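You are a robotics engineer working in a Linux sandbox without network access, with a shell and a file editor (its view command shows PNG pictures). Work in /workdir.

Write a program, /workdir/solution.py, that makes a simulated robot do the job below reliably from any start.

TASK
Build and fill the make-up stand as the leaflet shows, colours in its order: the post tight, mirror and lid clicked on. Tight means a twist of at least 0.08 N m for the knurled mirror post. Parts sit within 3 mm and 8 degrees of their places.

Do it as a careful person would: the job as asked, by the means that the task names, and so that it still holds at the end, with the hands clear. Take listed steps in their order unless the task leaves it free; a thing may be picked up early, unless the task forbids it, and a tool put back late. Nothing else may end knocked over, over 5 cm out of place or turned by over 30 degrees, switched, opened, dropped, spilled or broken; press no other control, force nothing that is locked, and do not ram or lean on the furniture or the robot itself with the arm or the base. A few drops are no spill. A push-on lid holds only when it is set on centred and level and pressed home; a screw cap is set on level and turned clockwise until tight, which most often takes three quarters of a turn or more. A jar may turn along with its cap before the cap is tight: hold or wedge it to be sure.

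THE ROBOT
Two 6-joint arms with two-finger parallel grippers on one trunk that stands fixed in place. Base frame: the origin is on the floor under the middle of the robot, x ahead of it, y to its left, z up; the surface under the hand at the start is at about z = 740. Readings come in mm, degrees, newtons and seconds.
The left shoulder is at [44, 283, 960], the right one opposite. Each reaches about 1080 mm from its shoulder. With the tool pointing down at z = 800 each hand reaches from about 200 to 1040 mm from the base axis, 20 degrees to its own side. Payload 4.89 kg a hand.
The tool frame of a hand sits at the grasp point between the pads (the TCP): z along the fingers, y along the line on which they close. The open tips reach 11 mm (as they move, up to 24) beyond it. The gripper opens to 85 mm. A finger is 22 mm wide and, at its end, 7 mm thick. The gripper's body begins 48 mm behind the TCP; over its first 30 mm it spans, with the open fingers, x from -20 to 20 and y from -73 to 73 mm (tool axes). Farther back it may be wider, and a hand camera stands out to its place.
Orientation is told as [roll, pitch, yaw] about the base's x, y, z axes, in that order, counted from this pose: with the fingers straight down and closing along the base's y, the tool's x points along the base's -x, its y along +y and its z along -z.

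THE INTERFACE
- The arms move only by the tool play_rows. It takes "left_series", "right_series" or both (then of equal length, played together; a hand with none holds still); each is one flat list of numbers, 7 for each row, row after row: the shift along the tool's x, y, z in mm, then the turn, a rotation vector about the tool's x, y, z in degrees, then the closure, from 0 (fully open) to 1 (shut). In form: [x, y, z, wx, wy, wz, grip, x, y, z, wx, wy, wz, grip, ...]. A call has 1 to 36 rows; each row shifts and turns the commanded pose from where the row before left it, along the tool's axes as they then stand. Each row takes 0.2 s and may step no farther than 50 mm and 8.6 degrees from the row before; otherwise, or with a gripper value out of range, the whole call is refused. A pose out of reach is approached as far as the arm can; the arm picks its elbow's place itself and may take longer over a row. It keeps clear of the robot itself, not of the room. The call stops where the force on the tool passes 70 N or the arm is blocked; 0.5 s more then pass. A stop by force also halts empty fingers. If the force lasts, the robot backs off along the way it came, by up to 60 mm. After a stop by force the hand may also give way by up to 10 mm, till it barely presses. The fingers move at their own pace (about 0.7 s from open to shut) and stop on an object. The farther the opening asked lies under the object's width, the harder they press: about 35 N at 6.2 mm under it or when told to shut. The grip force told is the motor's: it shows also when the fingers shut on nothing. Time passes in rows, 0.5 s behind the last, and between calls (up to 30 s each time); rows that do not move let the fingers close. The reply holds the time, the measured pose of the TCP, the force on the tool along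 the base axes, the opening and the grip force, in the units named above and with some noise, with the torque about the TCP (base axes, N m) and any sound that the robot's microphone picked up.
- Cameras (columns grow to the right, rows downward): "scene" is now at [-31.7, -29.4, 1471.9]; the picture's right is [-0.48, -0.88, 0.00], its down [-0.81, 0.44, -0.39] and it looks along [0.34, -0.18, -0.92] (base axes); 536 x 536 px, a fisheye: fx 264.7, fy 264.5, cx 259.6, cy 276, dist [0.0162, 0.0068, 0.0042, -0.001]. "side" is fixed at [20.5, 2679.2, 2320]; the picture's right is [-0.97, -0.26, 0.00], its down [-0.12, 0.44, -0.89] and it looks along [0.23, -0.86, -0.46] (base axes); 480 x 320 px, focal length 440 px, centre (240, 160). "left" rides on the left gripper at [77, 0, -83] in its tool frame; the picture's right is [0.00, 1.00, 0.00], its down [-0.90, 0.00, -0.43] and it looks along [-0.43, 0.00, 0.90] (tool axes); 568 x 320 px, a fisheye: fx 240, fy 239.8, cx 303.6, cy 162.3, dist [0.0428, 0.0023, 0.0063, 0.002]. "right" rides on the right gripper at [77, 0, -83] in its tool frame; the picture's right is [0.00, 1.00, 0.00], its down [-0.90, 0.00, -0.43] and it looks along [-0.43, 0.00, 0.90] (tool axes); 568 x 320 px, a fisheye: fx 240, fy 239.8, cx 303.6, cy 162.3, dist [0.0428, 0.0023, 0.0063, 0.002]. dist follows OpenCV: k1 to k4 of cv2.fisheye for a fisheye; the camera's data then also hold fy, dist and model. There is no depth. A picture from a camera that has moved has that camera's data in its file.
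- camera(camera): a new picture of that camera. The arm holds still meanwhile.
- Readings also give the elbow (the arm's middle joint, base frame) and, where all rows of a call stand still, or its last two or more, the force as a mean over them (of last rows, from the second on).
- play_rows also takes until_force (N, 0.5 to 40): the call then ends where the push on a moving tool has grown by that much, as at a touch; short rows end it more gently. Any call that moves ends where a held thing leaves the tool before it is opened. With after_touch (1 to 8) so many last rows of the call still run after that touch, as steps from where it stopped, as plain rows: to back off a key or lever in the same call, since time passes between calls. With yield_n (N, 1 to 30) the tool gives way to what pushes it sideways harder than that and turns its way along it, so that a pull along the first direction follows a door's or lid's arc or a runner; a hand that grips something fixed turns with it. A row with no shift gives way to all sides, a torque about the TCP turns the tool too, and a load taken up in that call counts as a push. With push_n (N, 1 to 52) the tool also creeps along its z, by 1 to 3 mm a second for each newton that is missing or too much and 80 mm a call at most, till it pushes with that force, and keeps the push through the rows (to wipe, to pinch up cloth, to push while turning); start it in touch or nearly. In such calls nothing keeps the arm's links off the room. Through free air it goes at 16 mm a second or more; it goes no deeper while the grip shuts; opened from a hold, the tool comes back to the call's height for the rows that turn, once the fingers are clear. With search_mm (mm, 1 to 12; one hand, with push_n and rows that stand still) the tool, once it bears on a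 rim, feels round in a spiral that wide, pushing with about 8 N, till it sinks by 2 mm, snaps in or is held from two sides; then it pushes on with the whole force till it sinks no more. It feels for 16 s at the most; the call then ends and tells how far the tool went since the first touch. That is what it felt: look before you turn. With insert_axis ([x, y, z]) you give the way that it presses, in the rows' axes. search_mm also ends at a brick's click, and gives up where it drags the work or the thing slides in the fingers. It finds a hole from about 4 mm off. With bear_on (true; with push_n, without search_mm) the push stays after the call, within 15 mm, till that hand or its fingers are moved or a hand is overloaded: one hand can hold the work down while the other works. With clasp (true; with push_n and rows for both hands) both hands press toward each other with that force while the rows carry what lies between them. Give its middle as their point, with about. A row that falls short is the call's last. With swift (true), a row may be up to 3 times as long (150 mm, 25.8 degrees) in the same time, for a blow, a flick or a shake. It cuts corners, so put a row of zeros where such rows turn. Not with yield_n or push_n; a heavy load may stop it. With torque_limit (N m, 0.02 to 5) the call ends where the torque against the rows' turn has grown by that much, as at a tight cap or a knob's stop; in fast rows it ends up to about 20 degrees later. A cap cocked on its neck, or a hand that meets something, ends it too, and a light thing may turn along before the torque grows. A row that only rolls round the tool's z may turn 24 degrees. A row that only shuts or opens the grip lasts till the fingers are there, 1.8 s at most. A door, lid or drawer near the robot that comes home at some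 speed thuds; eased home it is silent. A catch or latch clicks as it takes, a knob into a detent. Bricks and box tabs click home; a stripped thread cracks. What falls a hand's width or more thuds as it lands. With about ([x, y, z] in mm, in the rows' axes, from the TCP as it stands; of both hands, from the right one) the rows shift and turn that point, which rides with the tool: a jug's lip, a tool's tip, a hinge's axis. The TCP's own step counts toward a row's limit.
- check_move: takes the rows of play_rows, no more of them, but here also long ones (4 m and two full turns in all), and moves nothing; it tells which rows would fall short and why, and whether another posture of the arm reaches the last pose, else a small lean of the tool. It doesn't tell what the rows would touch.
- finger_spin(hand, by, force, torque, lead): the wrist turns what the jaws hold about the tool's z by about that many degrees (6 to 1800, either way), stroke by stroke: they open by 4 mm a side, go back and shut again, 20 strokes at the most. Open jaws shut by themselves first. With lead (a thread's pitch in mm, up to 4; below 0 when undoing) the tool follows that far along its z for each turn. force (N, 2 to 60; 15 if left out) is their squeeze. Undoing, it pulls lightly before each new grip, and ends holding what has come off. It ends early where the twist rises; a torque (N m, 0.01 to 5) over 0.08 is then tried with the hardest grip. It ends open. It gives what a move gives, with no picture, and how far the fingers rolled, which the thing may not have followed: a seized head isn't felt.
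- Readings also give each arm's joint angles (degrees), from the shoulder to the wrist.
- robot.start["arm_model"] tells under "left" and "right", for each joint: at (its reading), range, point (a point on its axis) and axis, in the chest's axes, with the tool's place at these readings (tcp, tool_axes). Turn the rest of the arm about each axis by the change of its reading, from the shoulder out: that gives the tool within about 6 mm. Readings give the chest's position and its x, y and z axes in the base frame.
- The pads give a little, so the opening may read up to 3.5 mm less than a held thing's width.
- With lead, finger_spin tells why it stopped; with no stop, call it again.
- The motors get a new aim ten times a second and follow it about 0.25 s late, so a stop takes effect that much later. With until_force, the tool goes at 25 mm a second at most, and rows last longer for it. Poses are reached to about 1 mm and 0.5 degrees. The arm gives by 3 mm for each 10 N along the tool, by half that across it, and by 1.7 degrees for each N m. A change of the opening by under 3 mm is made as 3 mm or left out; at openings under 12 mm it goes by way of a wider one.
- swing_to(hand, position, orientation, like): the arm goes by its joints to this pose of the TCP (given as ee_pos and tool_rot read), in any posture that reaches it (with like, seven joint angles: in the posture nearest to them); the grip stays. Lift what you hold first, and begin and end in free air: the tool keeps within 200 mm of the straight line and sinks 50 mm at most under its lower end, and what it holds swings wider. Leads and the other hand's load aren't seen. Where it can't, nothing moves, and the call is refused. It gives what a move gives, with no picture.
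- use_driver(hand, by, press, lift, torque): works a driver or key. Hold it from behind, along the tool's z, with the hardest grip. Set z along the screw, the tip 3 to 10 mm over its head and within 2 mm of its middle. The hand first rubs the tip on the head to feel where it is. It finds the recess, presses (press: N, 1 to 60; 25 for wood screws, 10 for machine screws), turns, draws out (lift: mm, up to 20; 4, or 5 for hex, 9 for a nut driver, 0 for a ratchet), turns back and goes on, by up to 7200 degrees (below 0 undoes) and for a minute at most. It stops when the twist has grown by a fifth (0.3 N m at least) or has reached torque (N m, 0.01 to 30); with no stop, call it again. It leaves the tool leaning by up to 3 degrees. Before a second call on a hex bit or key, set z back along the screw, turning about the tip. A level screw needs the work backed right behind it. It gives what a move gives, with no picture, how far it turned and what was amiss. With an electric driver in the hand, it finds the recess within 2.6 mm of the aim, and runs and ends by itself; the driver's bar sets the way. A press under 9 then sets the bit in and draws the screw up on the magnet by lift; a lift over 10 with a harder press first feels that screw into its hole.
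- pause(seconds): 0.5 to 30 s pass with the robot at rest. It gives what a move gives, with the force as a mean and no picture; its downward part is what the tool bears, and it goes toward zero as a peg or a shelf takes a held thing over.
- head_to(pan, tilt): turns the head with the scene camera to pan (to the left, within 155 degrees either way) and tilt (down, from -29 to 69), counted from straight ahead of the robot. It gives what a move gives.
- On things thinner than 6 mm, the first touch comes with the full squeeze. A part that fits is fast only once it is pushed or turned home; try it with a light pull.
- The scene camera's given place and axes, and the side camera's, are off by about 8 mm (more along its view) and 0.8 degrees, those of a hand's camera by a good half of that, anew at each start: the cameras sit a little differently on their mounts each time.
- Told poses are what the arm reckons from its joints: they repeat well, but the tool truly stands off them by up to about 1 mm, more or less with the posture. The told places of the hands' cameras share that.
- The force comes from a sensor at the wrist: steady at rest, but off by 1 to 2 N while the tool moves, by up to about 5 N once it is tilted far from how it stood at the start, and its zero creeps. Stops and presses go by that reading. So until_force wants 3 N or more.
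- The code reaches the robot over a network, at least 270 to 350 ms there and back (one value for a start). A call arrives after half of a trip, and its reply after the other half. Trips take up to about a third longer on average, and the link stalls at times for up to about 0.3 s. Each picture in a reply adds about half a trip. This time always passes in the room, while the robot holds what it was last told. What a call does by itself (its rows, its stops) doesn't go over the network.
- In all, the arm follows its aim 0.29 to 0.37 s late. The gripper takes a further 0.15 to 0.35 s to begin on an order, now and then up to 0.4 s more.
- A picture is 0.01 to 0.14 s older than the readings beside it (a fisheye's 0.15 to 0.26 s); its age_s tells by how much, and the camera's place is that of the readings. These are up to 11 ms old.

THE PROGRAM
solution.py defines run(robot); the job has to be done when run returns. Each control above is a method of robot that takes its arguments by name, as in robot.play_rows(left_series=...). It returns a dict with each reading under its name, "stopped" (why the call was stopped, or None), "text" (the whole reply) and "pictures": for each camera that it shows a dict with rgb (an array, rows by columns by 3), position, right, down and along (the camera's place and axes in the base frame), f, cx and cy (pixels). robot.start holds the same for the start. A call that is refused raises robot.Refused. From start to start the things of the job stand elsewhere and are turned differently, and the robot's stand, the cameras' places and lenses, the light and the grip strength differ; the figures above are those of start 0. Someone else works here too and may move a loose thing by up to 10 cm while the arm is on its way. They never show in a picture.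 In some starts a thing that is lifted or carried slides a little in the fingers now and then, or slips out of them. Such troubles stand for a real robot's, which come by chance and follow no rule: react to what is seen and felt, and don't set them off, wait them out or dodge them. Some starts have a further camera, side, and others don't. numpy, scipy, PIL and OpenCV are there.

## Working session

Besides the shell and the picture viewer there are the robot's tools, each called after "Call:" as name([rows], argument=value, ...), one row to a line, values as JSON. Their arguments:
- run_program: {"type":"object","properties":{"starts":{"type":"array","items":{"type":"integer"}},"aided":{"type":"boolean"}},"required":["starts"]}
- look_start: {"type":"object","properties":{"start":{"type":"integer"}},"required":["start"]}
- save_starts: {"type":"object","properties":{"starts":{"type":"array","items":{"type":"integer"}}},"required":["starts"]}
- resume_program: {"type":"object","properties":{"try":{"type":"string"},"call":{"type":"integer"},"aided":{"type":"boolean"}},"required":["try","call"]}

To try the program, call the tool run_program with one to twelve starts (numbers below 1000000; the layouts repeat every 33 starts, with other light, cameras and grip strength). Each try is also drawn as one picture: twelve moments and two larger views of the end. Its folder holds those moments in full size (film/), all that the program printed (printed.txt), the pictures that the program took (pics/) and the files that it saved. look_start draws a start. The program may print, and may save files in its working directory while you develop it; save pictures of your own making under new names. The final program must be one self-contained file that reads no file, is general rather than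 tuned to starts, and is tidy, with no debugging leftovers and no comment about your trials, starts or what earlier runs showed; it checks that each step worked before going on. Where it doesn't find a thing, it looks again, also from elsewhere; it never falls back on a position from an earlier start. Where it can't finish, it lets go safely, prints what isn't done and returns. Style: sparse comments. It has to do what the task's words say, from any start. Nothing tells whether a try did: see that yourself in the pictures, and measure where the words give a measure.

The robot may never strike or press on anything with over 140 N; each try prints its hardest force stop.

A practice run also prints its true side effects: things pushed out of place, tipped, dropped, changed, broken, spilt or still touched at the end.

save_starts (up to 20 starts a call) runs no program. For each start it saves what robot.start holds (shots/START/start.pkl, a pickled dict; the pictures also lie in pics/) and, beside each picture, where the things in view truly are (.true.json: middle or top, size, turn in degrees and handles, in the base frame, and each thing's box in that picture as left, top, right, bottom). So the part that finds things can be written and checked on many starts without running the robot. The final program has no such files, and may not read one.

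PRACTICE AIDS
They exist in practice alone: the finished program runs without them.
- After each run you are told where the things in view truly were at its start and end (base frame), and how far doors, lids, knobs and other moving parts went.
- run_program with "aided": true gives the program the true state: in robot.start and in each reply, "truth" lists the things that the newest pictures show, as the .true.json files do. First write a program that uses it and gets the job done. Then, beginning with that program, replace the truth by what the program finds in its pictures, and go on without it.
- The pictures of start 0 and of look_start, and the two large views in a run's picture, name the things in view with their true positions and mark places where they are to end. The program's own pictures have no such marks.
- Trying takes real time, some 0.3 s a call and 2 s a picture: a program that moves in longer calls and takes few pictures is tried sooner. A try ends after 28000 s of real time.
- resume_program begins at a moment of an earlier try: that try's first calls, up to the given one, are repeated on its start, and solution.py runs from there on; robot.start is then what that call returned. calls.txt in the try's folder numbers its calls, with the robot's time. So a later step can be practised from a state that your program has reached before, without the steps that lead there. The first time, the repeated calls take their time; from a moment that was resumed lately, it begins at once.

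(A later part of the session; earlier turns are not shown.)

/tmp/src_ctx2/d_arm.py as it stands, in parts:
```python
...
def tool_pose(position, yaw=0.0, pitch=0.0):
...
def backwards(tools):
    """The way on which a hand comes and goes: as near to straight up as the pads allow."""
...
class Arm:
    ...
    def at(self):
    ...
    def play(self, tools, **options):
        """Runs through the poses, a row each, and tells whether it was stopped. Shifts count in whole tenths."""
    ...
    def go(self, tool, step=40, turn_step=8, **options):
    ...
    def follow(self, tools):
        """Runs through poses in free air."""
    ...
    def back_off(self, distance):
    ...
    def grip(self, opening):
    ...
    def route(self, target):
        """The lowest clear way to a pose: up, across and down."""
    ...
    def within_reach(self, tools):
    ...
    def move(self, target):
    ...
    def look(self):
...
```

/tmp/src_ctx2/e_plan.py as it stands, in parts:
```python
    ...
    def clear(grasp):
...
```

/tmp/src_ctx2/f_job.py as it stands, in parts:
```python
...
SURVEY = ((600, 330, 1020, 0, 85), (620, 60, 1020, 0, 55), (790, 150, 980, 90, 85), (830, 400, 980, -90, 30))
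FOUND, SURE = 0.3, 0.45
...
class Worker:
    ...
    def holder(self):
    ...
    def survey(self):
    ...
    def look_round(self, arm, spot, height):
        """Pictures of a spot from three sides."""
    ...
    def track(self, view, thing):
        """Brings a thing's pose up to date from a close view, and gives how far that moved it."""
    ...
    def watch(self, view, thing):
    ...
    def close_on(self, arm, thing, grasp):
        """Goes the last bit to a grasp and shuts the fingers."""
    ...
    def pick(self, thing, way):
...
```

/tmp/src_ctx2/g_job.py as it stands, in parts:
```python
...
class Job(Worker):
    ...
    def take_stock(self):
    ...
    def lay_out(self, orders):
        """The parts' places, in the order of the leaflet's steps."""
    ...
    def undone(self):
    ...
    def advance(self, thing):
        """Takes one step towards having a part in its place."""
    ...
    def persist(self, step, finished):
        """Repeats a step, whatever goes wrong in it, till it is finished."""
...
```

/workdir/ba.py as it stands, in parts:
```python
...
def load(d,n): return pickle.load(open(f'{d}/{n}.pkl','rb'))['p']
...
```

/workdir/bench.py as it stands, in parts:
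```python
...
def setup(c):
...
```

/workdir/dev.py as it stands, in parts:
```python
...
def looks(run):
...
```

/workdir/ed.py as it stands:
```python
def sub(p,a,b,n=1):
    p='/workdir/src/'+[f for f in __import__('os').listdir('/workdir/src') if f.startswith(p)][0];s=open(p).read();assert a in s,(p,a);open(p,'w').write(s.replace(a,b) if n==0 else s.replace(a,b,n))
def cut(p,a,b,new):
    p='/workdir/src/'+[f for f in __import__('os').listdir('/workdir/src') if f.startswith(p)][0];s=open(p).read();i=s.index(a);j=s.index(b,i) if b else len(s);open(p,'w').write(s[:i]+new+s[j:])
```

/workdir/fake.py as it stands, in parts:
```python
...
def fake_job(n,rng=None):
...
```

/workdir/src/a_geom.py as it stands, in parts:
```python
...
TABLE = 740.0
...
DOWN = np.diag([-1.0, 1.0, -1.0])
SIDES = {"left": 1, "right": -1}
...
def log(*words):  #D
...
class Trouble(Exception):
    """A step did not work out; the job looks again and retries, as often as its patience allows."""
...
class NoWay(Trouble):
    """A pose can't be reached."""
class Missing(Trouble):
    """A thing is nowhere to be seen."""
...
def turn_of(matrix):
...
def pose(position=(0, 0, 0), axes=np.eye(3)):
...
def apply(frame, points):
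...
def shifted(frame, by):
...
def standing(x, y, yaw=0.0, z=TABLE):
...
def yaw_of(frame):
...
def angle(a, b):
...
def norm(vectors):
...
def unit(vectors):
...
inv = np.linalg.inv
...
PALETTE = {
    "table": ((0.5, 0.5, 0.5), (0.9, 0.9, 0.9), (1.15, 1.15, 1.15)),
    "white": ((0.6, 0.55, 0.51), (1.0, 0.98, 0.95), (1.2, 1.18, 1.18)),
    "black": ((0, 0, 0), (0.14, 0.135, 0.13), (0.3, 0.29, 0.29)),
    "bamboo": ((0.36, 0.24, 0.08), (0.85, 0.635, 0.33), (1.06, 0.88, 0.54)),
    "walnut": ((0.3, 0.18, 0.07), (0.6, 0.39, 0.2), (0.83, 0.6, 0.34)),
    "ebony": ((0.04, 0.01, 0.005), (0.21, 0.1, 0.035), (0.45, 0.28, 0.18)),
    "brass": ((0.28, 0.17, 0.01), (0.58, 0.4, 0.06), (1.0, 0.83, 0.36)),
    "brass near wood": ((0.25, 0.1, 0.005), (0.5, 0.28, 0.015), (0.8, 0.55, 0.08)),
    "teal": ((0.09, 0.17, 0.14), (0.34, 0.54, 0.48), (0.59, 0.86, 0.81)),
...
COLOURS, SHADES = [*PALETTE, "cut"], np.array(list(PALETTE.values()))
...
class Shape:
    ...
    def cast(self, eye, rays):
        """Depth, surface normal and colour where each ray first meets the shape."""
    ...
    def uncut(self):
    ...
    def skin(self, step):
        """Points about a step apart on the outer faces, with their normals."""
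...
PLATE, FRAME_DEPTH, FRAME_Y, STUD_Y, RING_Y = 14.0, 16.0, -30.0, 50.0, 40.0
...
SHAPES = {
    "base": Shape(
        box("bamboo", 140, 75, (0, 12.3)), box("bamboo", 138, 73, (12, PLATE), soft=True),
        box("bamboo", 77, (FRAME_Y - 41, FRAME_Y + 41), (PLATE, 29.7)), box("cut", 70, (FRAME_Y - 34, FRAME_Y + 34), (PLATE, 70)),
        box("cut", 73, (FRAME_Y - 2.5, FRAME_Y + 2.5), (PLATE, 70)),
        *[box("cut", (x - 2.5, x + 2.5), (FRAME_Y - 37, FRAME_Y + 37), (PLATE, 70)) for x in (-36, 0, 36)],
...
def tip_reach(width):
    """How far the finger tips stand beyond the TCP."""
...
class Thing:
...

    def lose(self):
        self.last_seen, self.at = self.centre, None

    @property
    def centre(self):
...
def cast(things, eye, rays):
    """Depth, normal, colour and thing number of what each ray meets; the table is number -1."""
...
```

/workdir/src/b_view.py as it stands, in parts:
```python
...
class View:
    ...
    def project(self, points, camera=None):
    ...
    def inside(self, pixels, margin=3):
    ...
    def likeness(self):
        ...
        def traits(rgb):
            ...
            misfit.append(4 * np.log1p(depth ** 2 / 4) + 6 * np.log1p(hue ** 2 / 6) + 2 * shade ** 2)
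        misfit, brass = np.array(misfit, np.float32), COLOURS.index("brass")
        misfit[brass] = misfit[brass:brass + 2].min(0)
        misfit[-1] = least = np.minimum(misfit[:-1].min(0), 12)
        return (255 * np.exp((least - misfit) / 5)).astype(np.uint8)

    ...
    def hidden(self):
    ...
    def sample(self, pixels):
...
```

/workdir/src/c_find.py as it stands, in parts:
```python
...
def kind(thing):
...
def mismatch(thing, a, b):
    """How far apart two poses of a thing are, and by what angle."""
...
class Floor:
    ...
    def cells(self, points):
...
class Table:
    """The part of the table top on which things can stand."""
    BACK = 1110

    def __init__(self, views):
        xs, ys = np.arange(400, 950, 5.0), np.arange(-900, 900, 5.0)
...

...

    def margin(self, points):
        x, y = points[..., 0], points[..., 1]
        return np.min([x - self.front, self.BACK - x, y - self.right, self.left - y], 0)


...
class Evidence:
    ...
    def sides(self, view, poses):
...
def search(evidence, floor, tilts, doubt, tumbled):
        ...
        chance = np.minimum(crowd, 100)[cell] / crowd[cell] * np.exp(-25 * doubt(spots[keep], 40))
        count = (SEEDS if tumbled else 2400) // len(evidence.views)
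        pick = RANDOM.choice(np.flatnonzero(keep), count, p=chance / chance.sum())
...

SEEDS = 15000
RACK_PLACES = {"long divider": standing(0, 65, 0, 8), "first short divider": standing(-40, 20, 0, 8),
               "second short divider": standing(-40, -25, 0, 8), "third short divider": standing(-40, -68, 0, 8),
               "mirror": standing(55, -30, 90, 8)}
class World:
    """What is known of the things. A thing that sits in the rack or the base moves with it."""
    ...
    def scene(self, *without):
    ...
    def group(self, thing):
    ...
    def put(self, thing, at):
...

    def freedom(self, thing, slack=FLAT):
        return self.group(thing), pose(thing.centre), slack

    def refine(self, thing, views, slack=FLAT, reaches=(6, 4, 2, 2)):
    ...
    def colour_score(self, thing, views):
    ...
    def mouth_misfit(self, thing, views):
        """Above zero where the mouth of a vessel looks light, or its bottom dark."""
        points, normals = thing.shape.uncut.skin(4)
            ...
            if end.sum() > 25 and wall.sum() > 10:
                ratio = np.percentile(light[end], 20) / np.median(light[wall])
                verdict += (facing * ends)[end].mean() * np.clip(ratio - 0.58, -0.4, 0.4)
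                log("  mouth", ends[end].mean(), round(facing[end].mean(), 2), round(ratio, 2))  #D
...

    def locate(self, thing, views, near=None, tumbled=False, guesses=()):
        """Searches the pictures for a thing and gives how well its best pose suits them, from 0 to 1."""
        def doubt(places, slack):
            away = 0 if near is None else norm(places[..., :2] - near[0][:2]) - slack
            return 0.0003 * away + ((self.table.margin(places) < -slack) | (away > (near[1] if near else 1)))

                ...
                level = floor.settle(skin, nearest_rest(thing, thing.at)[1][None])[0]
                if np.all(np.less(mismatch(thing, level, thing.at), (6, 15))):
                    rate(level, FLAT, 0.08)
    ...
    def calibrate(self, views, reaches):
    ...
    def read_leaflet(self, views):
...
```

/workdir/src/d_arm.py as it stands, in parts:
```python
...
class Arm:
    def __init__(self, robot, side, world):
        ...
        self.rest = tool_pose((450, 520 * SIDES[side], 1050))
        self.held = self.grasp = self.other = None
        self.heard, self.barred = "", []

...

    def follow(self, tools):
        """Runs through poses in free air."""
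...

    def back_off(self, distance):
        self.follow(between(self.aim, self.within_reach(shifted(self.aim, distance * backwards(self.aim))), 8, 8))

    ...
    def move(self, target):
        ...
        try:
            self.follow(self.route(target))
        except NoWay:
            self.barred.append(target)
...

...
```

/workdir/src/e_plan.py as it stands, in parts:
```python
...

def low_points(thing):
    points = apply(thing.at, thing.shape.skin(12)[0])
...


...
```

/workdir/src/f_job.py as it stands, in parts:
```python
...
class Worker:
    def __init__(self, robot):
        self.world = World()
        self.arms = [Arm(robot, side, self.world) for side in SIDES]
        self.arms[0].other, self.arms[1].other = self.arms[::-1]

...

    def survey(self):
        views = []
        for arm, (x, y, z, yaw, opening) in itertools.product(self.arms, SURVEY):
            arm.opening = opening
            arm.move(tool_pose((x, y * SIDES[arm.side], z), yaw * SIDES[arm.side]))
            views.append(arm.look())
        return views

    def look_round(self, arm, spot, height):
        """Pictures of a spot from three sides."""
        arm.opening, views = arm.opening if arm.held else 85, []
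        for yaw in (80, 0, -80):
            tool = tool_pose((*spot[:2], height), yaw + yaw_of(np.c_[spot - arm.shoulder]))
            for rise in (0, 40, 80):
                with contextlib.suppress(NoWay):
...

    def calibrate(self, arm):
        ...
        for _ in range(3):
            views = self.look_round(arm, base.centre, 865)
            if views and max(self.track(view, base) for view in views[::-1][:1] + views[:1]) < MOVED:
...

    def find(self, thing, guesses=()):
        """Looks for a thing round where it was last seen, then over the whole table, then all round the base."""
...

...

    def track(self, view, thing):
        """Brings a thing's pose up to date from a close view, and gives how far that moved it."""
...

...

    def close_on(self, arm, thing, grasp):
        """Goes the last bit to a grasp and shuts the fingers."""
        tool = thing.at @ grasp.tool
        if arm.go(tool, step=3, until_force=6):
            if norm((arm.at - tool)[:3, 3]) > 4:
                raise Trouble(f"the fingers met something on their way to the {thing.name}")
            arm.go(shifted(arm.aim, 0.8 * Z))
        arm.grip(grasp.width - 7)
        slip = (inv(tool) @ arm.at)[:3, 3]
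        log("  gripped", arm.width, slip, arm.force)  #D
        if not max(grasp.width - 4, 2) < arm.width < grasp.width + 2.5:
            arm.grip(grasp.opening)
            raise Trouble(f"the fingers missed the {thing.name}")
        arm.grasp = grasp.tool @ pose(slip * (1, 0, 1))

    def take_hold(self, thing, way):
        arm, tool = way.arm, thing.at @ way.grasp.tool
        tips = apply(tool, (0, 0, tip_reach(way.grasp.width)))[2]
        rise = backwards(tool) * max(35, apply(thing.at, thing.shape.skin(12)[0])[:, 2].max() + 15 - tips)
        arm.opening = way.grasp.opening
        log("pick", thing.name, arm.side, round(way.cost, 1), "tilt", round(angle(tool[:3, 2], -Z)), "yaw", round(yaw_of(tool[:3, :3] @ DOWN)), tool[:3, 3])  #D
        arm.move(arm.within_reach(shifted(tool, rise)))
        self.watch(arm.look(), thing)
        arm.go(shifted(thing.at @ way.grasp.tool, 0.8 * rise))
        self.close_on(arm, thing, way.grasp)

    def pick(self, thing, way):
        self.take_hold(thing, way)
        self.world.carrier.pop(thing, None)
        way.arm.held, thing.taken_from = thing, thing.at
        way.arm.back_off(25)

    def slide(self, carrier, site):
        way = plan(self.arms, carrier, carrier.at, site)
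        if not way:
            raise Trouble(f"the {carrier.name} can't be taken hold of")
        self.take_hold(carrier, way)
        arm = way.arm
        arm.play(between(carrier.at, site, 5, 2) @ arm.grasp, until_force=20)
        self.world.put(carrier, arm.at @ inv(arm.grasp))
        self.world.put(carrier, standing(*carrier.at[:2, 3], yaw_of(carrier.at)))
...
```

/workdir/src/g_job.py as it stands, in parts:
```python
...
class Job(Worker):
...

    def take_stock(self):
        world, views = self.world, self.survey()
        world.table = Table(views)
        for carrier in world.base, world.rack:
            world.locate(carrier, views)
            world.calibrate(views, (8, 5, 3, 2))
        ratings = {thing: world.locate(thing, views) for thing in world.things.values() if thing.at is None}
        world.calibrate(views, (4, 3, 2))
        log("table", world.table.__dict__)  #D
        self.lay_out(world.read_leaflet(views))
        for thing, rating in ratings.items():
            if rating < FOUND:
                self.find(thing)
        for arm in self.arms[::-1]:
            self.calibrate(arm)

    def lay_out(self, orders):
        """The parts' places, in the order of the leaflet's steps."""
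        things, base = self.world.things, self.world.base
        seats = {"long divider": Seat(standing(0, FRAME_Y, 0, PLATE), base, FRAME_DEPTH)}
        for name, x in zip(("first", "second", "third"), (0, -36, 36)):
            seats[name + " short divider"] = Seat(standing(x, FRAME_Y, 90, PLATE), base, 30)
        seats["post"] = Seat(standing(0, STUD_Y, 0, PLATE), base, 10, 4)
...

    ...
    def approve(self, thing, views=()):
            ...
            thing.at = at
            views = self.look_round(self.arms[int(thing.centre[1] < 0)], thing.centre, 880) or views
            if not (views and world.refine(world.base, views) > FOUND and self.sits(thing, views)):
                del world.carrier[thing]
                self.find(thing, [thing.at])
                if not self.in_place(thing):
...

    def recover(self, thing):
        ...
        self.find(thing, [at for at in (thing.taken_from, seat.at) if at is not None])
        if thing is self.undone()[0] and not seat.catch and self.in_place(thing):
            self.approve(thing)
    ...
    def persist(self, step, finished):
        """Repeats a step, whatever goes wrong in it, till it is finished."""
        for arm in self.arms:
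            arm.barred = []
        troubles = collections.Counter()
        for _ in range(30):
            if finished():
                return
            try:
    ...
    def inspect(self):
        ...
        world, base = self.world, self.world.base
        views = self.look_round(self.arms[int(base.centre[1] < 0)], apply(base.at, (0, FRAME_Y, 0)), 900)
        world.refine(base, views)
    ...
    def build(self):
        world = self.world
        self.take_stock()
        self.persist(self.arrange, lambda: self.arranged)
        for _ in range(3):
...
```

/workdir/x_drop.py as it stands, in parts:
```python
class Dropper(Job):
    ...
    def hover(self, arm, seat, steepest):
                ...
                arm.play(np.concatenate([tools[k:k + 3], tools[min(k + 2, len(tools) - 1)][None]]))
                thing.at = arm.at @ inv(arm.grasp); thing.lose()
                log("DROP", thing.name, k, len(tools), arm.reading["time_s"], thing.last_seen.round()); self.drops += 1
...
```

```bash
cd /workdir && python - <<'E'
from bench import *
for c in C:
    t=c['truth']
    if 'divider' in c['name'] and t and 60<t['tilt']<120:
        W,T,V=setup(c);p=np.array(t['centre'])+np.array([(s*np.cos(np.radians(t['yaw'])),s*np.sin(np.radians(t['yaw'])),1) for s in (-20,-16,-12,12,16,20)])
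        print(c['id'][4:],*[np.median(v.sample(v.project(p)),0) for v in V if v.inside(v.project(p)).all() and not v.hidden[tuple(v.cells(p)[::-1])].any()])
E
```

```text
49:30 [0.43 0.26 0.14] [0.41 0.23 0.12] [0.48 0.31 0.21]
49:34 [0.39 0.23 0.11] [0.37 0.2  0.09] [0.37 0.22 0.11]
35:40 [0.52 0.38 0.3 ] [0.48 0.34 0.25] [0.49 0.36 0.27]
101:51 [0.41 0.23 0.12] [0.4  0.23 0.12] [0.42 0.25 0.14]
101:69 [0.34 0.19 0.09] [0.36 0.2  0.1 ] [0.37 0.23 0.15]
101:76 [0.39 0.23 0.14] [0.4  0.23 0.13] [0.43 0.29 0.2 ]
104:15 [0.37 0.21 0.09] [0.33 0.18 0.07] [0.34 0.19 0.08]
106:27 [0.43 0.24 0.11] [0.44 0.25 0.11] [0.45 0.26 0.14]
106:154 [0.42 0.24 0.1 ] [0.42 0.24 0.1 ] [0.45 0.27 0.13]
107:15 [0.47 0.27 0.15] [0.46 0.26 0.12] [0.49 0.3  0.18]
107:33 [0.51 0.31 0.19] [0.49 0.3  0.18] [0.57 0.38 0.28]
107:41 [0.48 0.3  0.2 ] [0.43 0.26 0.15] [0.46 0.31 0.22]
107:67 [0.43 0.26 0.16] [0.38 0.22 0.12] [0.45 0.31 0.23]
107:97 [0.47 0.31 0.22] [0.42 0.28 0.19]
108:15 [0.38 0.22 0.1 ] [0.39 0.22 0.1 ] [0.41 0.25 0.15]
```

```bash
cd /workdir && python - <<'E'
from ed import *
sub('a_','''    "brass": ((''','''    "ebony, lit": ((0.28, 0.15, 0.06), (0.42, 0.24, 0.12), (0.58, 0.39, 0.29)),
    "brass": ((''')
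sub('a_','brass near wood','brass, near wood')
cut('b_','        misfit, brass = ','        misfit[-1] = least','''        misfit = np.array(misfit, np.float32)
        for name, variant in zip(PALETTE, misfit):
            plain = misfit[COLOURS.index(name.split(",")[0])]
            np.minimum(plain, variant, out=plain)
''')
E
export OMP_NUM_THREADS=1; python - <<'E'
from bench import *
R={r[0]:r for r in pickle.load(open('/tmp/bench.pkl','rb'))};ims=[]
for c in C:
    if c['id'] in R and R[c['id']][-1] is not None:
        W,T,V=setup(c);T.at=R[c['id']][-1];t=c['truth'];print(c['id'][4:],c['name'],t['tilt'],round(angle(T.at[:3,2],Z)),end=': ')
        points, normals = T.shape.uncut.skin(3);ends=np.rint(normals[:, 2]) * (norm(points[:, :2]) < 19)
        for view in V:
            places, rays = apply(T.at, points), unit(apply(T.at, points) - view.eye)
            facing = -(rays * (normals @ T.at[:3, :3].T)).sum(1)
            seen = (facing > 0.3) & view.inside(view.project(places))
            seen &= cast(W.scene(T) + [view.hand], view.eye, rays)[0] > norm(places - view.eye)
            light = view.sample(view.project(places)).max(1) + 0.02
            end, wall = seen & (ends != 0), seen & (normals[:, 2] == 0)
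            if end.sum() > 25 and wall.sum() > 10:
                print('%+d f%.1f r%.2f v%.2f |'%(ends[end].mean(),facing[end].mean(),np.percentile(light[end],20)/np.median(light[wall]),np.percentile(light[end],15)/np.percentile(light[end],85)),end=' ')
        print()
E
```

```text
101:183 pot 107 73: +1 f0.6 r0.45 v0.79 | 
```

```bash
cd /workdir && export OMP_NUM_THREADS=1; python bench.py pot cup; cat > mo.py <<'E'
from bench import *
R={r[0]:r for r in pickle.load(open('/tmp/bench.pkl','rb'))};ims=[]
for c in C:
    if c['id'] in R and R[c['id']][-1] is not None and c['name'] in ('cup','pot'):
        W,T,V=setup(c);T.at=R[c['id']][-1];t=c['truth'];print(c['id'][4:],c['name'],t['tilt'],round(angle(T.at[:3,2],Z)),end=': ')
        points, normals = T.shape.uncut.skin(3);ends=np.rint(normals[:, 2]) * (norm(points[:, :2]) < 19)
        for view in V:
            places, rays = apply(T.at, points), unit(apply(T.at, points) - view.eye)
            facing = -(rays * (normals @ T.at[:3, :3].T)).sum(1)
            seen = (facing > 0.2) & view.inside(view.project(places))
            seen &= cast(W.scene(T) + [view.hand], view.eye, rays)[0] > norm(places - view.eye)
            light = view.sample(view.project(places)).max(1) + 0.02
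            end, wall = seen & (ends != 0), seen & (normals[:, 2] == 0)
            if end.sum() > 25 and wall.sum() > 10:
                print('%+d f%.1f r%.2f v%.2f |'%(ends[end].mean(),facing[end].mean(),np.percentile(light[end],20)/np.median(light[wall]),np.percentile(light[end],15)/np.percentile(light[end],85)),end=' ')
        print()
E
python mo.py
```

```text
15 cases 4 bad; mean time 4.9 lowest good [0.54 0.68 0.76 0.76 0.79 0.79]
9_101:183 pot 0.91 e2 a34; 9_101:190 pot 0.94 e2 a32; 9_101:197 pot 0.48 e8 a5; 9_106:289 cup 0.97 e2 a59
39:51 cup 0 2: +1 f0.9 r0.10 v0.45 | +1 f0.9 r0.11 v0.50 | +1 f0.9 r0.12 v0.48 | 
100:216 pot 0 0: +1 f0.8 r0.09 v0.16 | +1 f0.7 r0.17 v0.38 | +1 f0.8 r0.12 v0.22 | 
101:183 pot 107 73: +1 f0.6 r0.45 v0.79 | +1 f0.2 r0.61 v0.89 | 
101:190 pot 106 74: +1 f0.5 r0.49 v0.79 | 
101:197 pot 0 5: +1 f0.8 r0.12 v0.28 | +1 f0.9 r0.13 v0.27 | 
102:47 cup 75 74: +1 f0.3 r0.15 v0.42 | 
102:58 pot 0 0: +1 f0.8 r0.13 v0.19 | +1 f0.7 r0.17 v0.40 | +1 f0.8 r0.18 v0.42 | 
103:182 cup 0 0: +1 f0.9 r0.11 v0.52 | +1 f0.9 r0.12 v0.71 | +1 f0.9 r0.11 v0.56 | 
103:189 pot 0 0: +1 f0.9 r0.16 v0.41 | +1 f0.9 r0.11 v0.25 | 
104:112 cup 90 90: +1 f0.5 r0.40 v0.68 | +1 f0.2 r1.26 v0.90 | 
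106:289 cup 60 119: 
106:298 pot 0 5: +1 f0.9 r0.06 v0.16 | +1 f0.9 r0.15 v0.30 | +1 f0.9 r0.10 v0.19 | 
107:163 cup 90 90: -1 f0.4 r0.78 v0.83 | 
107:177 pot 0 0: +1 f0.8 r0.09 v0.13 | +1 f0.9 r0.08 v0.17 | 
```

```bash
cd /workdir && python - <<'E'
from ed import *
sub('c_','''                ratio = np.percentile(light[end], 20) / np.median(light[wall])
                verdict += (facing * ends)[end].mean() * np.clip(ratio - 0.58, -0.4, 0.4)''','''                dark, bright = np.percentile(light[end], (17, 85))
                ratio = dark / bright * dark / np.median(light[wall])
                verdict += (facing * ends)[end].mean() * np.clip(np.log(ratio / 0.28), -1, 1)''')
sub('c_','''where the mouth of a vessel looks light, or its bottom dark.''','''where the mouth of a vessel looks light and even, or its bottom dark and shaded.''')
sub('c_','(6, 15))):','(10, 15))):')
E
python - <<'E'
from tv import *
import os
for dn in sorted(os.listdir('runs')):
    if dn[:3] not in ('013','014','015','019'): continue
    L=looks(dn);out=[]
    for k in range(1,len(L)):
        a,b=L[k-1],L[k]
        if not(a.get('truth') and b.get('truth')): continue
        for t in b['truth']:
            o=[x for x in a['truth'] if x['name']==t['name']]
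            if not o: continue
            o=min(o,key=lambda x:norm(np.array(x['centre'])-t['centre']));d=np.array(t['centre'])-o['centre']
            n=NAMES.get(t['name'],t['name'].replace(' nail',''))
            if norm(d[:2])>15 and abs(d[2])<2 and t['tilt']==o['tilt'] and not any(x['held'] and x['held'][0].endswith(n) for x in (a,b)):
                bel=[apply(at,SHAPES[n].centre) for m,at in b['things'].items() if m.endswith(n) and at is not None]
                if bel and min(norm((p-o['centre'])[:2]) for p in bel)<6:
                    out.append('%d %s d%.0f dyaw%.0f tcp %.0f>%.0f/%.0f z%.0f'%(k,n,norm(d),t['yaw']-o['yaw'],norm(a['tool'][:3,3]-o['centre']),norm(b['tool'][:3,3]-o['centre']),norm(b['tool'][:3,3]-t['centre']),b['tool'][2,3]));break
    print(dn,len(L),'; '.join(out))
E
```

```text
013_start33 136 
013_start35 148 
013_start36 68 
013_start39 100 
013_start43 100 
013_start49 131 
014_start35 72 
014_start36 83 
014_start49 85 
015_start36 84 
015_start45 68 
015_start49 912 
019_start100 367 
019_start101 269 14 short divider d88 dyaw0 tcp 345>46/99 z809; 222 base d16 dyaw-5 tcp 126>130/129 z882
019_start102 153 
019_start103 273 
019_start104 245 
019_start105 29 
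019_start106 369 
019_start107 283 109 short divider d79 dyaw0 tcp 189>59/111 z798
019_start108 305 242 pink polish d31 dyaw17 tcp 97>155/157 z930
019_start109 262 
```

```bash
cd /workdir && cat fake.py allfake.sh
```

```text
"""Kinematic stand-in for the robot: checks planning on all layouts without pictures."""
import dev
from dev import *
import traceback
class Fake:
    class Refused(Exception): pass
    def __init__(s):
        s.T={'left':tool_pose((607,222,1090)),'right':tool_pose((657,-242,1006))};s.w={'left':85.,'right':85.};s.t=0;s.start=s.reply();s.job=None
    def reply(s,stopped=None):
        r={'time_s':round(s.t,1),'stopped':stopped,'text':'heard: snap\ntorque asked for'}
        for h in SIDES:
            r[h+'_ee_pos']=s.T[h][:3,3].copy();r[h+'_tool_rot']=Rotation.from_matrix(s.T[h][:3,:3]@DOWN).as_euler('xyz',degrees=True);r[h+'_width']=s.w[h];r[h+'_force']=[0,0,0];r[h+'_mean force']=[0,0,0]
        return r
    def play_rows(s,**k):
        for h in SIDES:
            if h+'_series' in k:
                R=np.reshape(k[h+'_series'],(-1,7))
                assert len(R)<=36
                for r in R:
                    if norm(r[:3])>50 or norm(r[3:6])>8.6 and (norm(r[3:5])>1e-6 or abs(r[5])>24): raise s.Refused(str(r))
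                    s.T[h]=s.T[h]@pose(r[:3],rot(r[3:6]));s.t+=.2
                    a=[a for a in s.job.arms if a.side==h][0]
                    if a.spare(s.T[h][None])[0]<0: print('OUT OF REACH',h,s.T[h][:3,3])
                o=85*(1-R[-1,6]);s.w[h]=o if o>=s.w[h] or len(R)>1 and not a.held else (s.w[h] if a.held else max(o+7 if o>0 else s.w[h]-14,0))
        s.t+=.9
        return s.reply('touch' if k.get('until_force')==4 else None)
    def finger_spin(s,**k): return s.reply()
def fake_job(n,rng=None):
    f=Fake();J=Job(f);f.job=J;W=J.world;rng=np.random.default_rng(n)
    T={t.name:t for t in true_things(n)}
    W.table=Table.__new__(Table);W.table.front,W.table.left,W.table.right=567,650,-650
    W.put(W.base,T['base'].at);W.put(W.rack,T['rack'].at)
    W.fixtures=[Thing('leaflet',LEAFLET,pose((1075,-60,740),rot(-90*Z)@rot(60*X))),Thing("carton", CARTON, standing(Table.BACK + 5, 0))]
    for t in truth(n):
        if 'post' in t['name']:
            p=W.things['post'];a=rot(rng.uniform(0,360)*Z)@rot(98*X);p.at=Floor([]).settle(p.shape.skin(2)[0],pose(np.array(t['centre'])-a@p.shape.centre,a)[None])[0]
    for k,t in W.things.items():
        if t.at is None and k in T: t.at=T[k].at
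    for t in W.things.values():
        while t.at is None:
            p=np.array([rng.uniform(640,1000),rng.uniform(-520,300),750])
            if min(o.distance(p[None])[0] for o in W.scene()+W.fixtures)>55: t.at=standing(*p[:2])
    J.lay_out({r:HUES for r in ROWS});J.take_stock=lambda:0;J.track=lambda *a:0;J.touch_down=lambda arm,home,force=4:(arm.go(home,step=1.2),0)[1];J.sight=lambda *a:0;W.refine=lambda *a:1;J.find=lambda *a:0;J.slot_in=lambda arm,goal,c:arm.go(goal@arm.grasp,step=.2);J.sits=lambda *a:True;J.inspect=lambda:0
    for a in J.arms: a.look=lambda:0
    return f,J
if __name__=='__main__':
    L=[]
    for n in map(int,sys.argv[2:]):
        dev.log=(lambda *a:print(*a) if not str(a[0]).startswith(('  ','{')) and len(a)>1 else 0) if sys.argv[1]=='v' else (lambda *a:L.append(a))
        L.clear();f,J=fake_job(n);t0=time.time()
        try: J.build();res='ok'
        except Trouble as e: res=str(e)
        print(n,res,'sim',round(f.t),'cpu',round(time.time()-t0),'picks',sum(a[0]=='pick' for a in L),[a[1:] for a in L if a[0]=='site' and a[3] is not None and (np.any(a[3][0]) or a[3][1])],{str(a[1]) for a in L if a[0]=='TROUBLE'},flush=True)
cd /workdir; (python fake.py q $(seq ${1:-0} 2 ${2:-32}) > /tmp/f0.txt 2>&1 &  python fake.py q $(seq $((${1:-0}+1)) 2 ${2:-32}) > /tmp/f1.txt 2>&1; wait); cat /tmp/f0.txt /tmp/f1.txt | sort -n | sed 's/array//g; s/set()//' | cut -c1-230
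```

```bash
cd /workdir && python - <<'E'
from ed import *
sub('c_','''near=None, tumbled=False, guesses=()):
        """Searches the pictures for a thing and gives how well its best pose suits them, from 0 to 1."""''','''near=None, tumbled=False, guesses=(), ruled_out=()):
        """Searches the pictures for a thing and gives how well its best pose suits them, from 0 to about 1."""''')
sub('c_','''            return 0.0003 * away + ((self.table.margin(places) < -slack) | (away > (near[1] if near else 1)))''',
'''            barred = (self.table.margin(places) < -slack) | (away > (near[1] if near else 1))
            return 0.0003 * away + barred + sum(norm(places[..., :2] - spot[:2]) < 60 for spot in ruled_out)''')
sub('c_','count = (SEEDS if tumbled','count = (15000 if tumbled');sub('c_','SEEDS = 15000\n','')
cut('f_','    def survey(self):','    def look_round','''    def survey(self):
        """Pictures of the whole table, from other places each time."""
        views, stray = [], np.array([-15, 40, 10]) * (self.surveys % 3) * (-1) ** self.surveys
        self.surveys += 1
        for arm, (x, y, z, yaw, opening) in itertools.product(self.arms, SURVEY):
            arm.opening = opening
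            arm.move(arm.within_reach(tool_pose((x, y * SIDES[arm.side], z) + stray, yaw * SIDES[arm.side])))
            views.append(arm.look())
        return views

''')
sub('f_','        self.world = World()\n','        self.world, self.surveys = World(), 0\n')
sub('f_','''    def look_round(self, arm, spot, height):
        """Pictures of a spot from three sides."""
        arm.opening, views''','''    def look_round(self, spot, height, arm=None):
        """Pictures of a spot from three sides."""
        arm = arm or self.holder() or self.arms[int(spot[1] < 0)]
        arm.opening, views''')
sub('f_','for rise in (0, 40, 80):','for rise in (0, 25, 50, 80, 120):')
sub('f_','self.look_round(arm, base.centre, 865)','self.look_round(base.centre, 865, arm)')
sub('g_','self.look_round(self.arms[int(thing.centre[1] < 0)], thing.centre, 880)','self.look_round(thing.centre, 880)')
sub('g_','self.look_round(self.arms[int(base.centre[1] < 0)], apply(base.at, (0, FRAME_Y, 0)), 900)','self.look_round(apply(base.at, (0, FRAME_Y, 0)), 900)')
cut('f_','    def find(self','    def track(','''    def overviews(self, thing):
        """Pictures in which to search for a thing: round where it was last seen, of the whole table, round the base."""
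        world = self.world
        if thing.last_seen is not None:
            yield self.look_round(thing.last_seen, 930), (thing.last_seen, 300)
        if not self.holder():
            yield self.survey(), None
        for x, y in itertools.product((-130, 130), (-90, 90)) if world.base.at is not None else ():
            spot = apply(world.base.at, (x, y, 0))
            yield self.look_round(spot, 930), (spot, 300)

    def find(self, thing, guesses=()):
        """Searches for a thing, and checks each likely place from close by."""
        world, ruled_out, best = self.world, [], (FOUND, None)
        loose = thing not in (world.base, world.rack)
        if loose and thing.at is not None:
            world.lose(thing)
        elif thing.at is not None:
            thing.last_seen = thing.centre
        for views, near in self.overviews(thing):
            if loose and near:
                self.review_carriers(views, near[0])
            for _ in range(3):
                if not views or world.locate(thing, views, near, loose, guesses, ruled_out) < FOUND / 2:
                    break
                ruled_out.append(thing.centre)
                close = self.look_round(thing.centre, thing.centre[2] + thing.shape.size + 35) or views
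                rating = world.locate(thing, close, (thing.centre, 90), loose, guesses)
                if rating > SURE:
                    world.attach(thing)
                    return self.review_parts(views if near else close, thing.centre, thing)
                best = max(best, (rating, thing.at), key=lambda pair: pair[0])
            if loose:
                thing.at = None
        if best[1] is None:
            raise Missing(f"the {thing.name} can't be found")
        world.put(thing, best[1])

    def review_carriers(self, views, spot):
        for carrier in self.world.base, self.world.rack:
            if norm((carrier.centre - spot)[:2]) < 130 + carrier.shape.size and self.world.refine(carrier, views) < FOUND:
                self.find(carrier)

    def review_parts(self, views, spot, *known):
        """Notes what has been knocked out of place round a spot."""
        world = self.world
        for thing in filter(is_round, world.scene(*known, *(arm.held for arm in self.arms))):
            if norm(thing.centre - spot) < 250 and world.colour_score(thing, views) < -0.2:
                log("knocked", thing.name, world.colour_score(thing, views))  #D
                before = thing.at
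                if world.locate(thing, views, (thing.centre, 250), True, [before]) < SURE:
                    thing.at = before
                    if thing not in world.carrier:
                        world.lose(thing)
                elif mismatch(thing, thing.at, before)[0] > 4:
                    world.carrier.pop(thing, None)

    def reassess(self, arm):
        """Looks over the place where a hand has met something."""
        spot, arm.upset = arm.upset, None
        with contextlib.suppress(NoWay):
            arm.back_off(80)
        views = self.look_round(spot, 950, arm)
        if views:
            self.review_carriers(views, spot)
            self.review_parts(views, spot)

''')
sub('a_','''    def lose(self):
        self.last_seen, self.at = self.centre, None

''','')
sub('c_','''    def freedom(''','''    def lose(self, thing):
        thing.last_seen, thing.at = thing.centre, None
        self.carrier.pop(thing, None)

    def attach(self, thing):
        """Lets a thing that stands in its place in the rack move with it again."""
        if thing.name in RACK_PLACES and np.all(np.less(mismatch(thing, thing.at, self.rack.at @ RACK_PLACES[thing.name]), (3, 5))):
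            self.carrier[thing] = self.rack

    def freedom(''')
sub('d_','thing.lose()','self.world.lose(thing)')
sub('d_','self.held = self.grasp = self.other = None','self.held = self.grasp = self.other = self.upset = None')
cut('d_','    def follow(self','    def back_off','''    def follow(self, tools, wary=0):
        """Runs through poses in free air; so near to the last one, it goes slowly and stops at a touch."""
        def miss():
            return norm((self.at - tools[-1])[:3, 3])
        tools = np.concatenate([tools, tools[-1:]])
        near = norm((tools - tools[-1])[:, :3, 3]) < wary
        fast, slow = np.split(tools, [np.argmax(near) if wary else len(tools)])
        stopped = len(fast) and self.play(fast) or len(slow) and self.play(slow, until_force=10)
        if not stopped and miss() > 1.6:
            stopped = self.play(tools[[-1, -1]])
        if not stopped and 1.6 < miss() < 15:
            log("  resync", (self.at - tools[-1])[:3, 3])  #D
            self.aim = self.at
            stopped = self.go(tools[-1], step=3)
        if stopped or miss() > 4 or norm(turn_of(self.at[:3, :3].T @ tools[-1][:3, :3])) > 2.5:
            log("short", self.side, tools[-1][:3, 3], self.at[:3, 3], self.reading["stopped"], self.reading["text"][-300:])  #D
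            self.aim = self.at
            if stopped:
                self.upset = self.at[:3, 3]
                raise Trouble(f"the {self.side} hand met something")
            raise NoWay(f"the {self.side} arm fell short")

''')
sub('d_','''            self.follow(self.route(target))
        except NoWay:''','''            self.follow(self.route(target), 110 * (target[2, 3] < TABLE + 175))
        except Trouble:''')
cut('f_','    def close_on(','    def pick(','''    def close_on(self, arm, thing, grasp):
        """Goes the last bit to a grasp and shuts the fingers."""
        tool = thing.at @ grasp.tool
        if arm.go(tool, step=3, until_force=6):
            if norm((arm.at - tool)[:3, 3]) > 4:
                raise Trouble(f"the fingers met something on their way to the {thing.name}")
            arm.go(shifted(arm.aim, 0.8 * Z))
        elif kind(thing) == "divider" and grasp.width > 4 and arm.go(shifted(tool, -4 * Z), step=1.2, until_force=4):
            arm.go(shifted(arm.aim, 1.5 * Z))
        arm.grip(grasp.width - 7)
        slip = (inv(tool) @ arm.at)[:3, 3]
        log("  gripped", arm.width, slip, arm.force)  #D
        if not max(grasp.width - 4, 2) < arm.width < grasp.width + 2.5:
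            arm.grip(grasp.opening)
            raise Trouble(f"the fingers missed the {thing.name}")
        arm.grasp = grasp.tool @ pose(slip * (1, 0, 1))

    def take_hold(self, thing, way):
        """Looks from over the carrier's load and again from over the thing, then takes hold of it."""
        world, arm, tool = self.world, way.arm, thing.at @ way.grasp.tool
        tips, back = apply(tool, (0, 0, tip_reach(way.grasp.width)))[2], backwards(tool)
        high, low = (max(35, max(map(top_of, things)) + 15 - tips) for things in (world.group(world.carrier.get(thing, thing)), [thing]))
        arm.opening = way.grasp.opening
        log("pick", thing.name, arm.side, round(way.cost, 1), "tilt", round(angle(tool[:3, 2], -Z)), "yaw", round(yaw_of(tool[:3, :3] @ DOWN)), tool[:3, 3])  #D
        for rise in (high, low)[high < low + 30:]:
            arm.move(arm.within_reach(shifted(tool, rise * back)))
            self.watch(arm.look(), thing)
        tool = thing.at @ way.grasp.tool
        try:
            arm.go(shifted(tool, 0.8 * low * back))
            self.close_on(arm, thing, way.grasp)
        except Trouble:
            arm.barred.append(tool)
            arm.upset = tool[:3, 3]
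            if thing not in (world.base, world.rack):
                thing.taken_from = thing.at
                world.lose(thing)
            raise

''')
sub('e_','def low_points(','''def top_of(thing):
    return apply(thing.at, thing.shape.skin(12)[0])[:, 2].max()


def low_points(''')
sub('g_','''            try:
                step()
''','''            try:
                for arm in self.arms:
                    if arm.upset is not None:
                        self.reassess(arm)
                step()
''')
cut('g_','    def take_stock','    def lay_out','''    def take_stock(self):
        """Finds everything, reads the leaflet and measures the cameras."""
        world, views = self.world, self.survey()
        world.table = Table(views)
        for carrier in world.base, world.rack:
            if world.locate(carrier, views) < FOUND:
                self.find(carrier)
            world.calibrate(views, (8, 5, 3, 2))
        for thing in world.things.values():
            if thing.at is None and world.locate(thing, views) < FOUND:
                thing.at = None
        world.calibrate(views, (4, 3, 2))
        log("table", world.table.__dict__)  #D
        orders = world.read_leaflet(views)
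        for thing in world.things.values():
            if thing.at is None:
                self.find(thing)
        for arm in self.arms[::-1]:
            self.calibrate(arm)
        self.lay_out(orders)

''')
sub('g_','        self.take_stock()\n','        self.persist(self.take_stock, lambda: self.seats)\n')
sub('g_','''                del world.carrier[thing]
''','')
sub('g_','''        if thing is self.undone()[0] and not seat.catch''','''        if thing is self.undone()[0] and not seat.catch''')
sub('c_','    BACK = 1110\n\n','    DEPTH = 543\n\n')
sub('c_','self.BACK - x','self.front + self.DEPTH - x')
sub('c_','standing(Table.BACK + 5, 0)','standing(self.table.front + Table.DEPTH + 5, 0)')
E
sed -i 's/standing(Table.BACK + 5, 0)/standing(1115, 0)/; s/J.lay_out({r:HUES for r in ROWS});J.take_stock=lambda:0;/J.lay_out({r:HUES for r in ROWS});/' fake.py; sed -i 's/thing.lose()/self.world.lose(thing)/' x_drop.py; grep -n "leaflet 0\|^table" runs/019_start10*/log.txt | cut -c1-120 | head -20; grep -n "find(" src/*.py
```

```text
runs/019_start100/log.txt:47:table {'front': 565.0, 'right': -590.0, 'left': 690.0}
runs/019_start100/log.txt:48:leaflet 0.1744711098268076 [1050.   31.  741.] -91 0.9001066984425624
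runs/019_start101/log.txt:44:table {'front': 615.0, 'right': -705.0, 'left': 595.0}
runs/019_start101/log.txt:45:leaflet 0.17654597529658564 [1080. -151.  742.] -83 0.9297529748341391
runs/019_start102/log.txt:43:table {'front': 575.0, 'right': -550.0, 'left': 750.0}
runs/019_start102/log.txt:44:leaflet 0.18785171994456537 [1068.  -17.  740.] -90 0.8853323088270654
runs/019_start103/log.txt:42:table {'front': 570.0, 'right': -655.0, 'left': 650.0}
runs/019_start103/log.txt:43:leaflet 0.17989174534404087 [1009. -163.  742.] -92 0.7858523504507094
runs/019_start104/log.txt:41:table {'front': 570.0, 'right': -560.0, 'left': 750.0}
runs/019_start104/log.txt:42:leaflet 0.1697902756393271 [1072.  -36.  742.] -84 0.8930720448642016
runs/019_start105/log.txt:42:table {'front': 620.0, 'right': -585.0, 'left': 710.0}
runs/019_start105/log.txt:43:leaflet 0.1592529939280616 [1119.  -25.  740.] -89 0.8536952177851456
runs/019_start106/log.txt:44:table {'front': 575.0, 'right': -750.0, 'left': 540.0}
runs/019_start106/log.txt:45:leaflet 0.1812785475026993 [1067. -207.  741.] -93 0.8278239568888776
runs/019_start107/log.txt:42:table {'front': 570.0, 'right': -545.0, 'left': 750.0}
runs/019_start107/log.txt:43:leaflet 0.18259016234092612 [1065.  -83.  742.] -88 0.9560518957701305
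runs/019_start108/log.txt:44:table {'front': 570.0, 'right': -605.0, 'left': 705.0}
runs/019_start108/log.txt:45:leaflet 0.17853940343730665 [1062. -110.  742.] -90 0.878078144118162
runs/019_start109/log.txt:43:table {'front': 570.0, 'right': -700.0, 'left': 595.0}
runs/019_start109/log.txt:44:leaflet 0.16158998975678096 [1029. -104.  743.] -98 0.8632318682158375
src/f_job.py:64:    def find(self, thing, guesses=()):
src/f_job.py:94:                self.find(carrier)
src/f_job.py:131:                    self.find(thing, [before])
src/g_job.py:16:                self.find(carrier)
src/g_job.py:26:                self.find(thing)
src/g_job.py:130:                return self.find(thing, [at])
src/g_job.py:191:        self.find(thing)
src/g_job.py:220:                self.find(thing, [thing.at])
src/g_job.py:230:        self.find(thing, [at for at in (thing.taken_from, seat.at) if at is not None])
```

```bash
cd /workdir && python - <<'E'
from ed import *
sub('f_','for rise in (high, low)[high < low + 30:]:','for rise in (high, low) if high > low + 30 else (low,):')
E
cat > pb.py <<'E'
"""pb.py [v] ids : planning benchmark on the drop cases with the poses of found.pkl"""
from bench import *
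import fake
F={r[0]:r for r in pickle.load(open('found.pkl','rb'))};LOG=[]
def job_of(c):
    f,J=fake.fake_job(0);W0,T,_=setup(c);W=J.world;d=c['looks'][0]
    for n,t in W.things.items(): t.at=W0.things[n].at
    W.table,W.fixtures=W0.table,W0.fixtures;W.carrier={W.things[a]:W.things[b] for a,b in d['carriers'].items()}
    T=W.things[c['name']];T.at=F[c['id']][-1];W.carrier.pop(T,None);J.arranged=True
    for t in list(J.seats):
        if t is T: break
        if t in J.undone() and not (c['name'],t.name)==('lid','pot'): del J.seats[t]
    for t in list(J.seats):
        if t.at is None: del J.seats[t]
    return f,J,T
def go(f,J,T,name):
    LOG.clear();t0=time.time()
    try: J.persist(lambda:J.advance(J.undone()[0]),lambda:T not in J.undone());res='ok'
    except Trouble as e: res=str(e)
    except Exception as e: res=repr(e);traceback.print_exc()
    return name,T.name,res,sum(a[0]=='pick' for a in LOG),round(time.time()-t0),{str(a[1]) for a in LOG if a[0]=='TROUBLE'}
def case(c): return go(*job_of(c),c['id'][4:])
import traceback
def quiet(verbose): dev.log=(lambda *a:(LOG.append(a),print(*a) if not str(a[0]).startswith('  ') else 0)) if verbose else lambda *a:LOG.append(a)
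def summary(R):
    print(len(R),'picks',collections.Counter(r[3] for r in R),'cpu max',max(r[4] for r in R))
    for r in R:
        if r[2]!='ok' or r[5] or r[3]>4: print(*r)
if __name__=='__main__':
    A=sys.argv[1:];verbose='v' in A;A=[a for a in A if a!='v'];quiet(verbose)
    S=[c for c in C if F[c['id']][2]>SURE and (not A or any(c['id'].endswith(a) or c['name'].endswith(a) for a in A))]
    summary(list(map(case,S)) if verbose else multiprocessing.Pool(2).map(case,S,1))
E
export OMP_NUM_THREADS=1; python bench.py && cp /tmp/bench.pkl found.pkl
```

```text
113 cases 2 bad; mean time 6.2 lowest good [0.54 0.55 0.55 0.59 0.61 0.63]
9_100:24 first short 0.54 e6 a180; 9_101:28 first short 1.24 e316 a32
```

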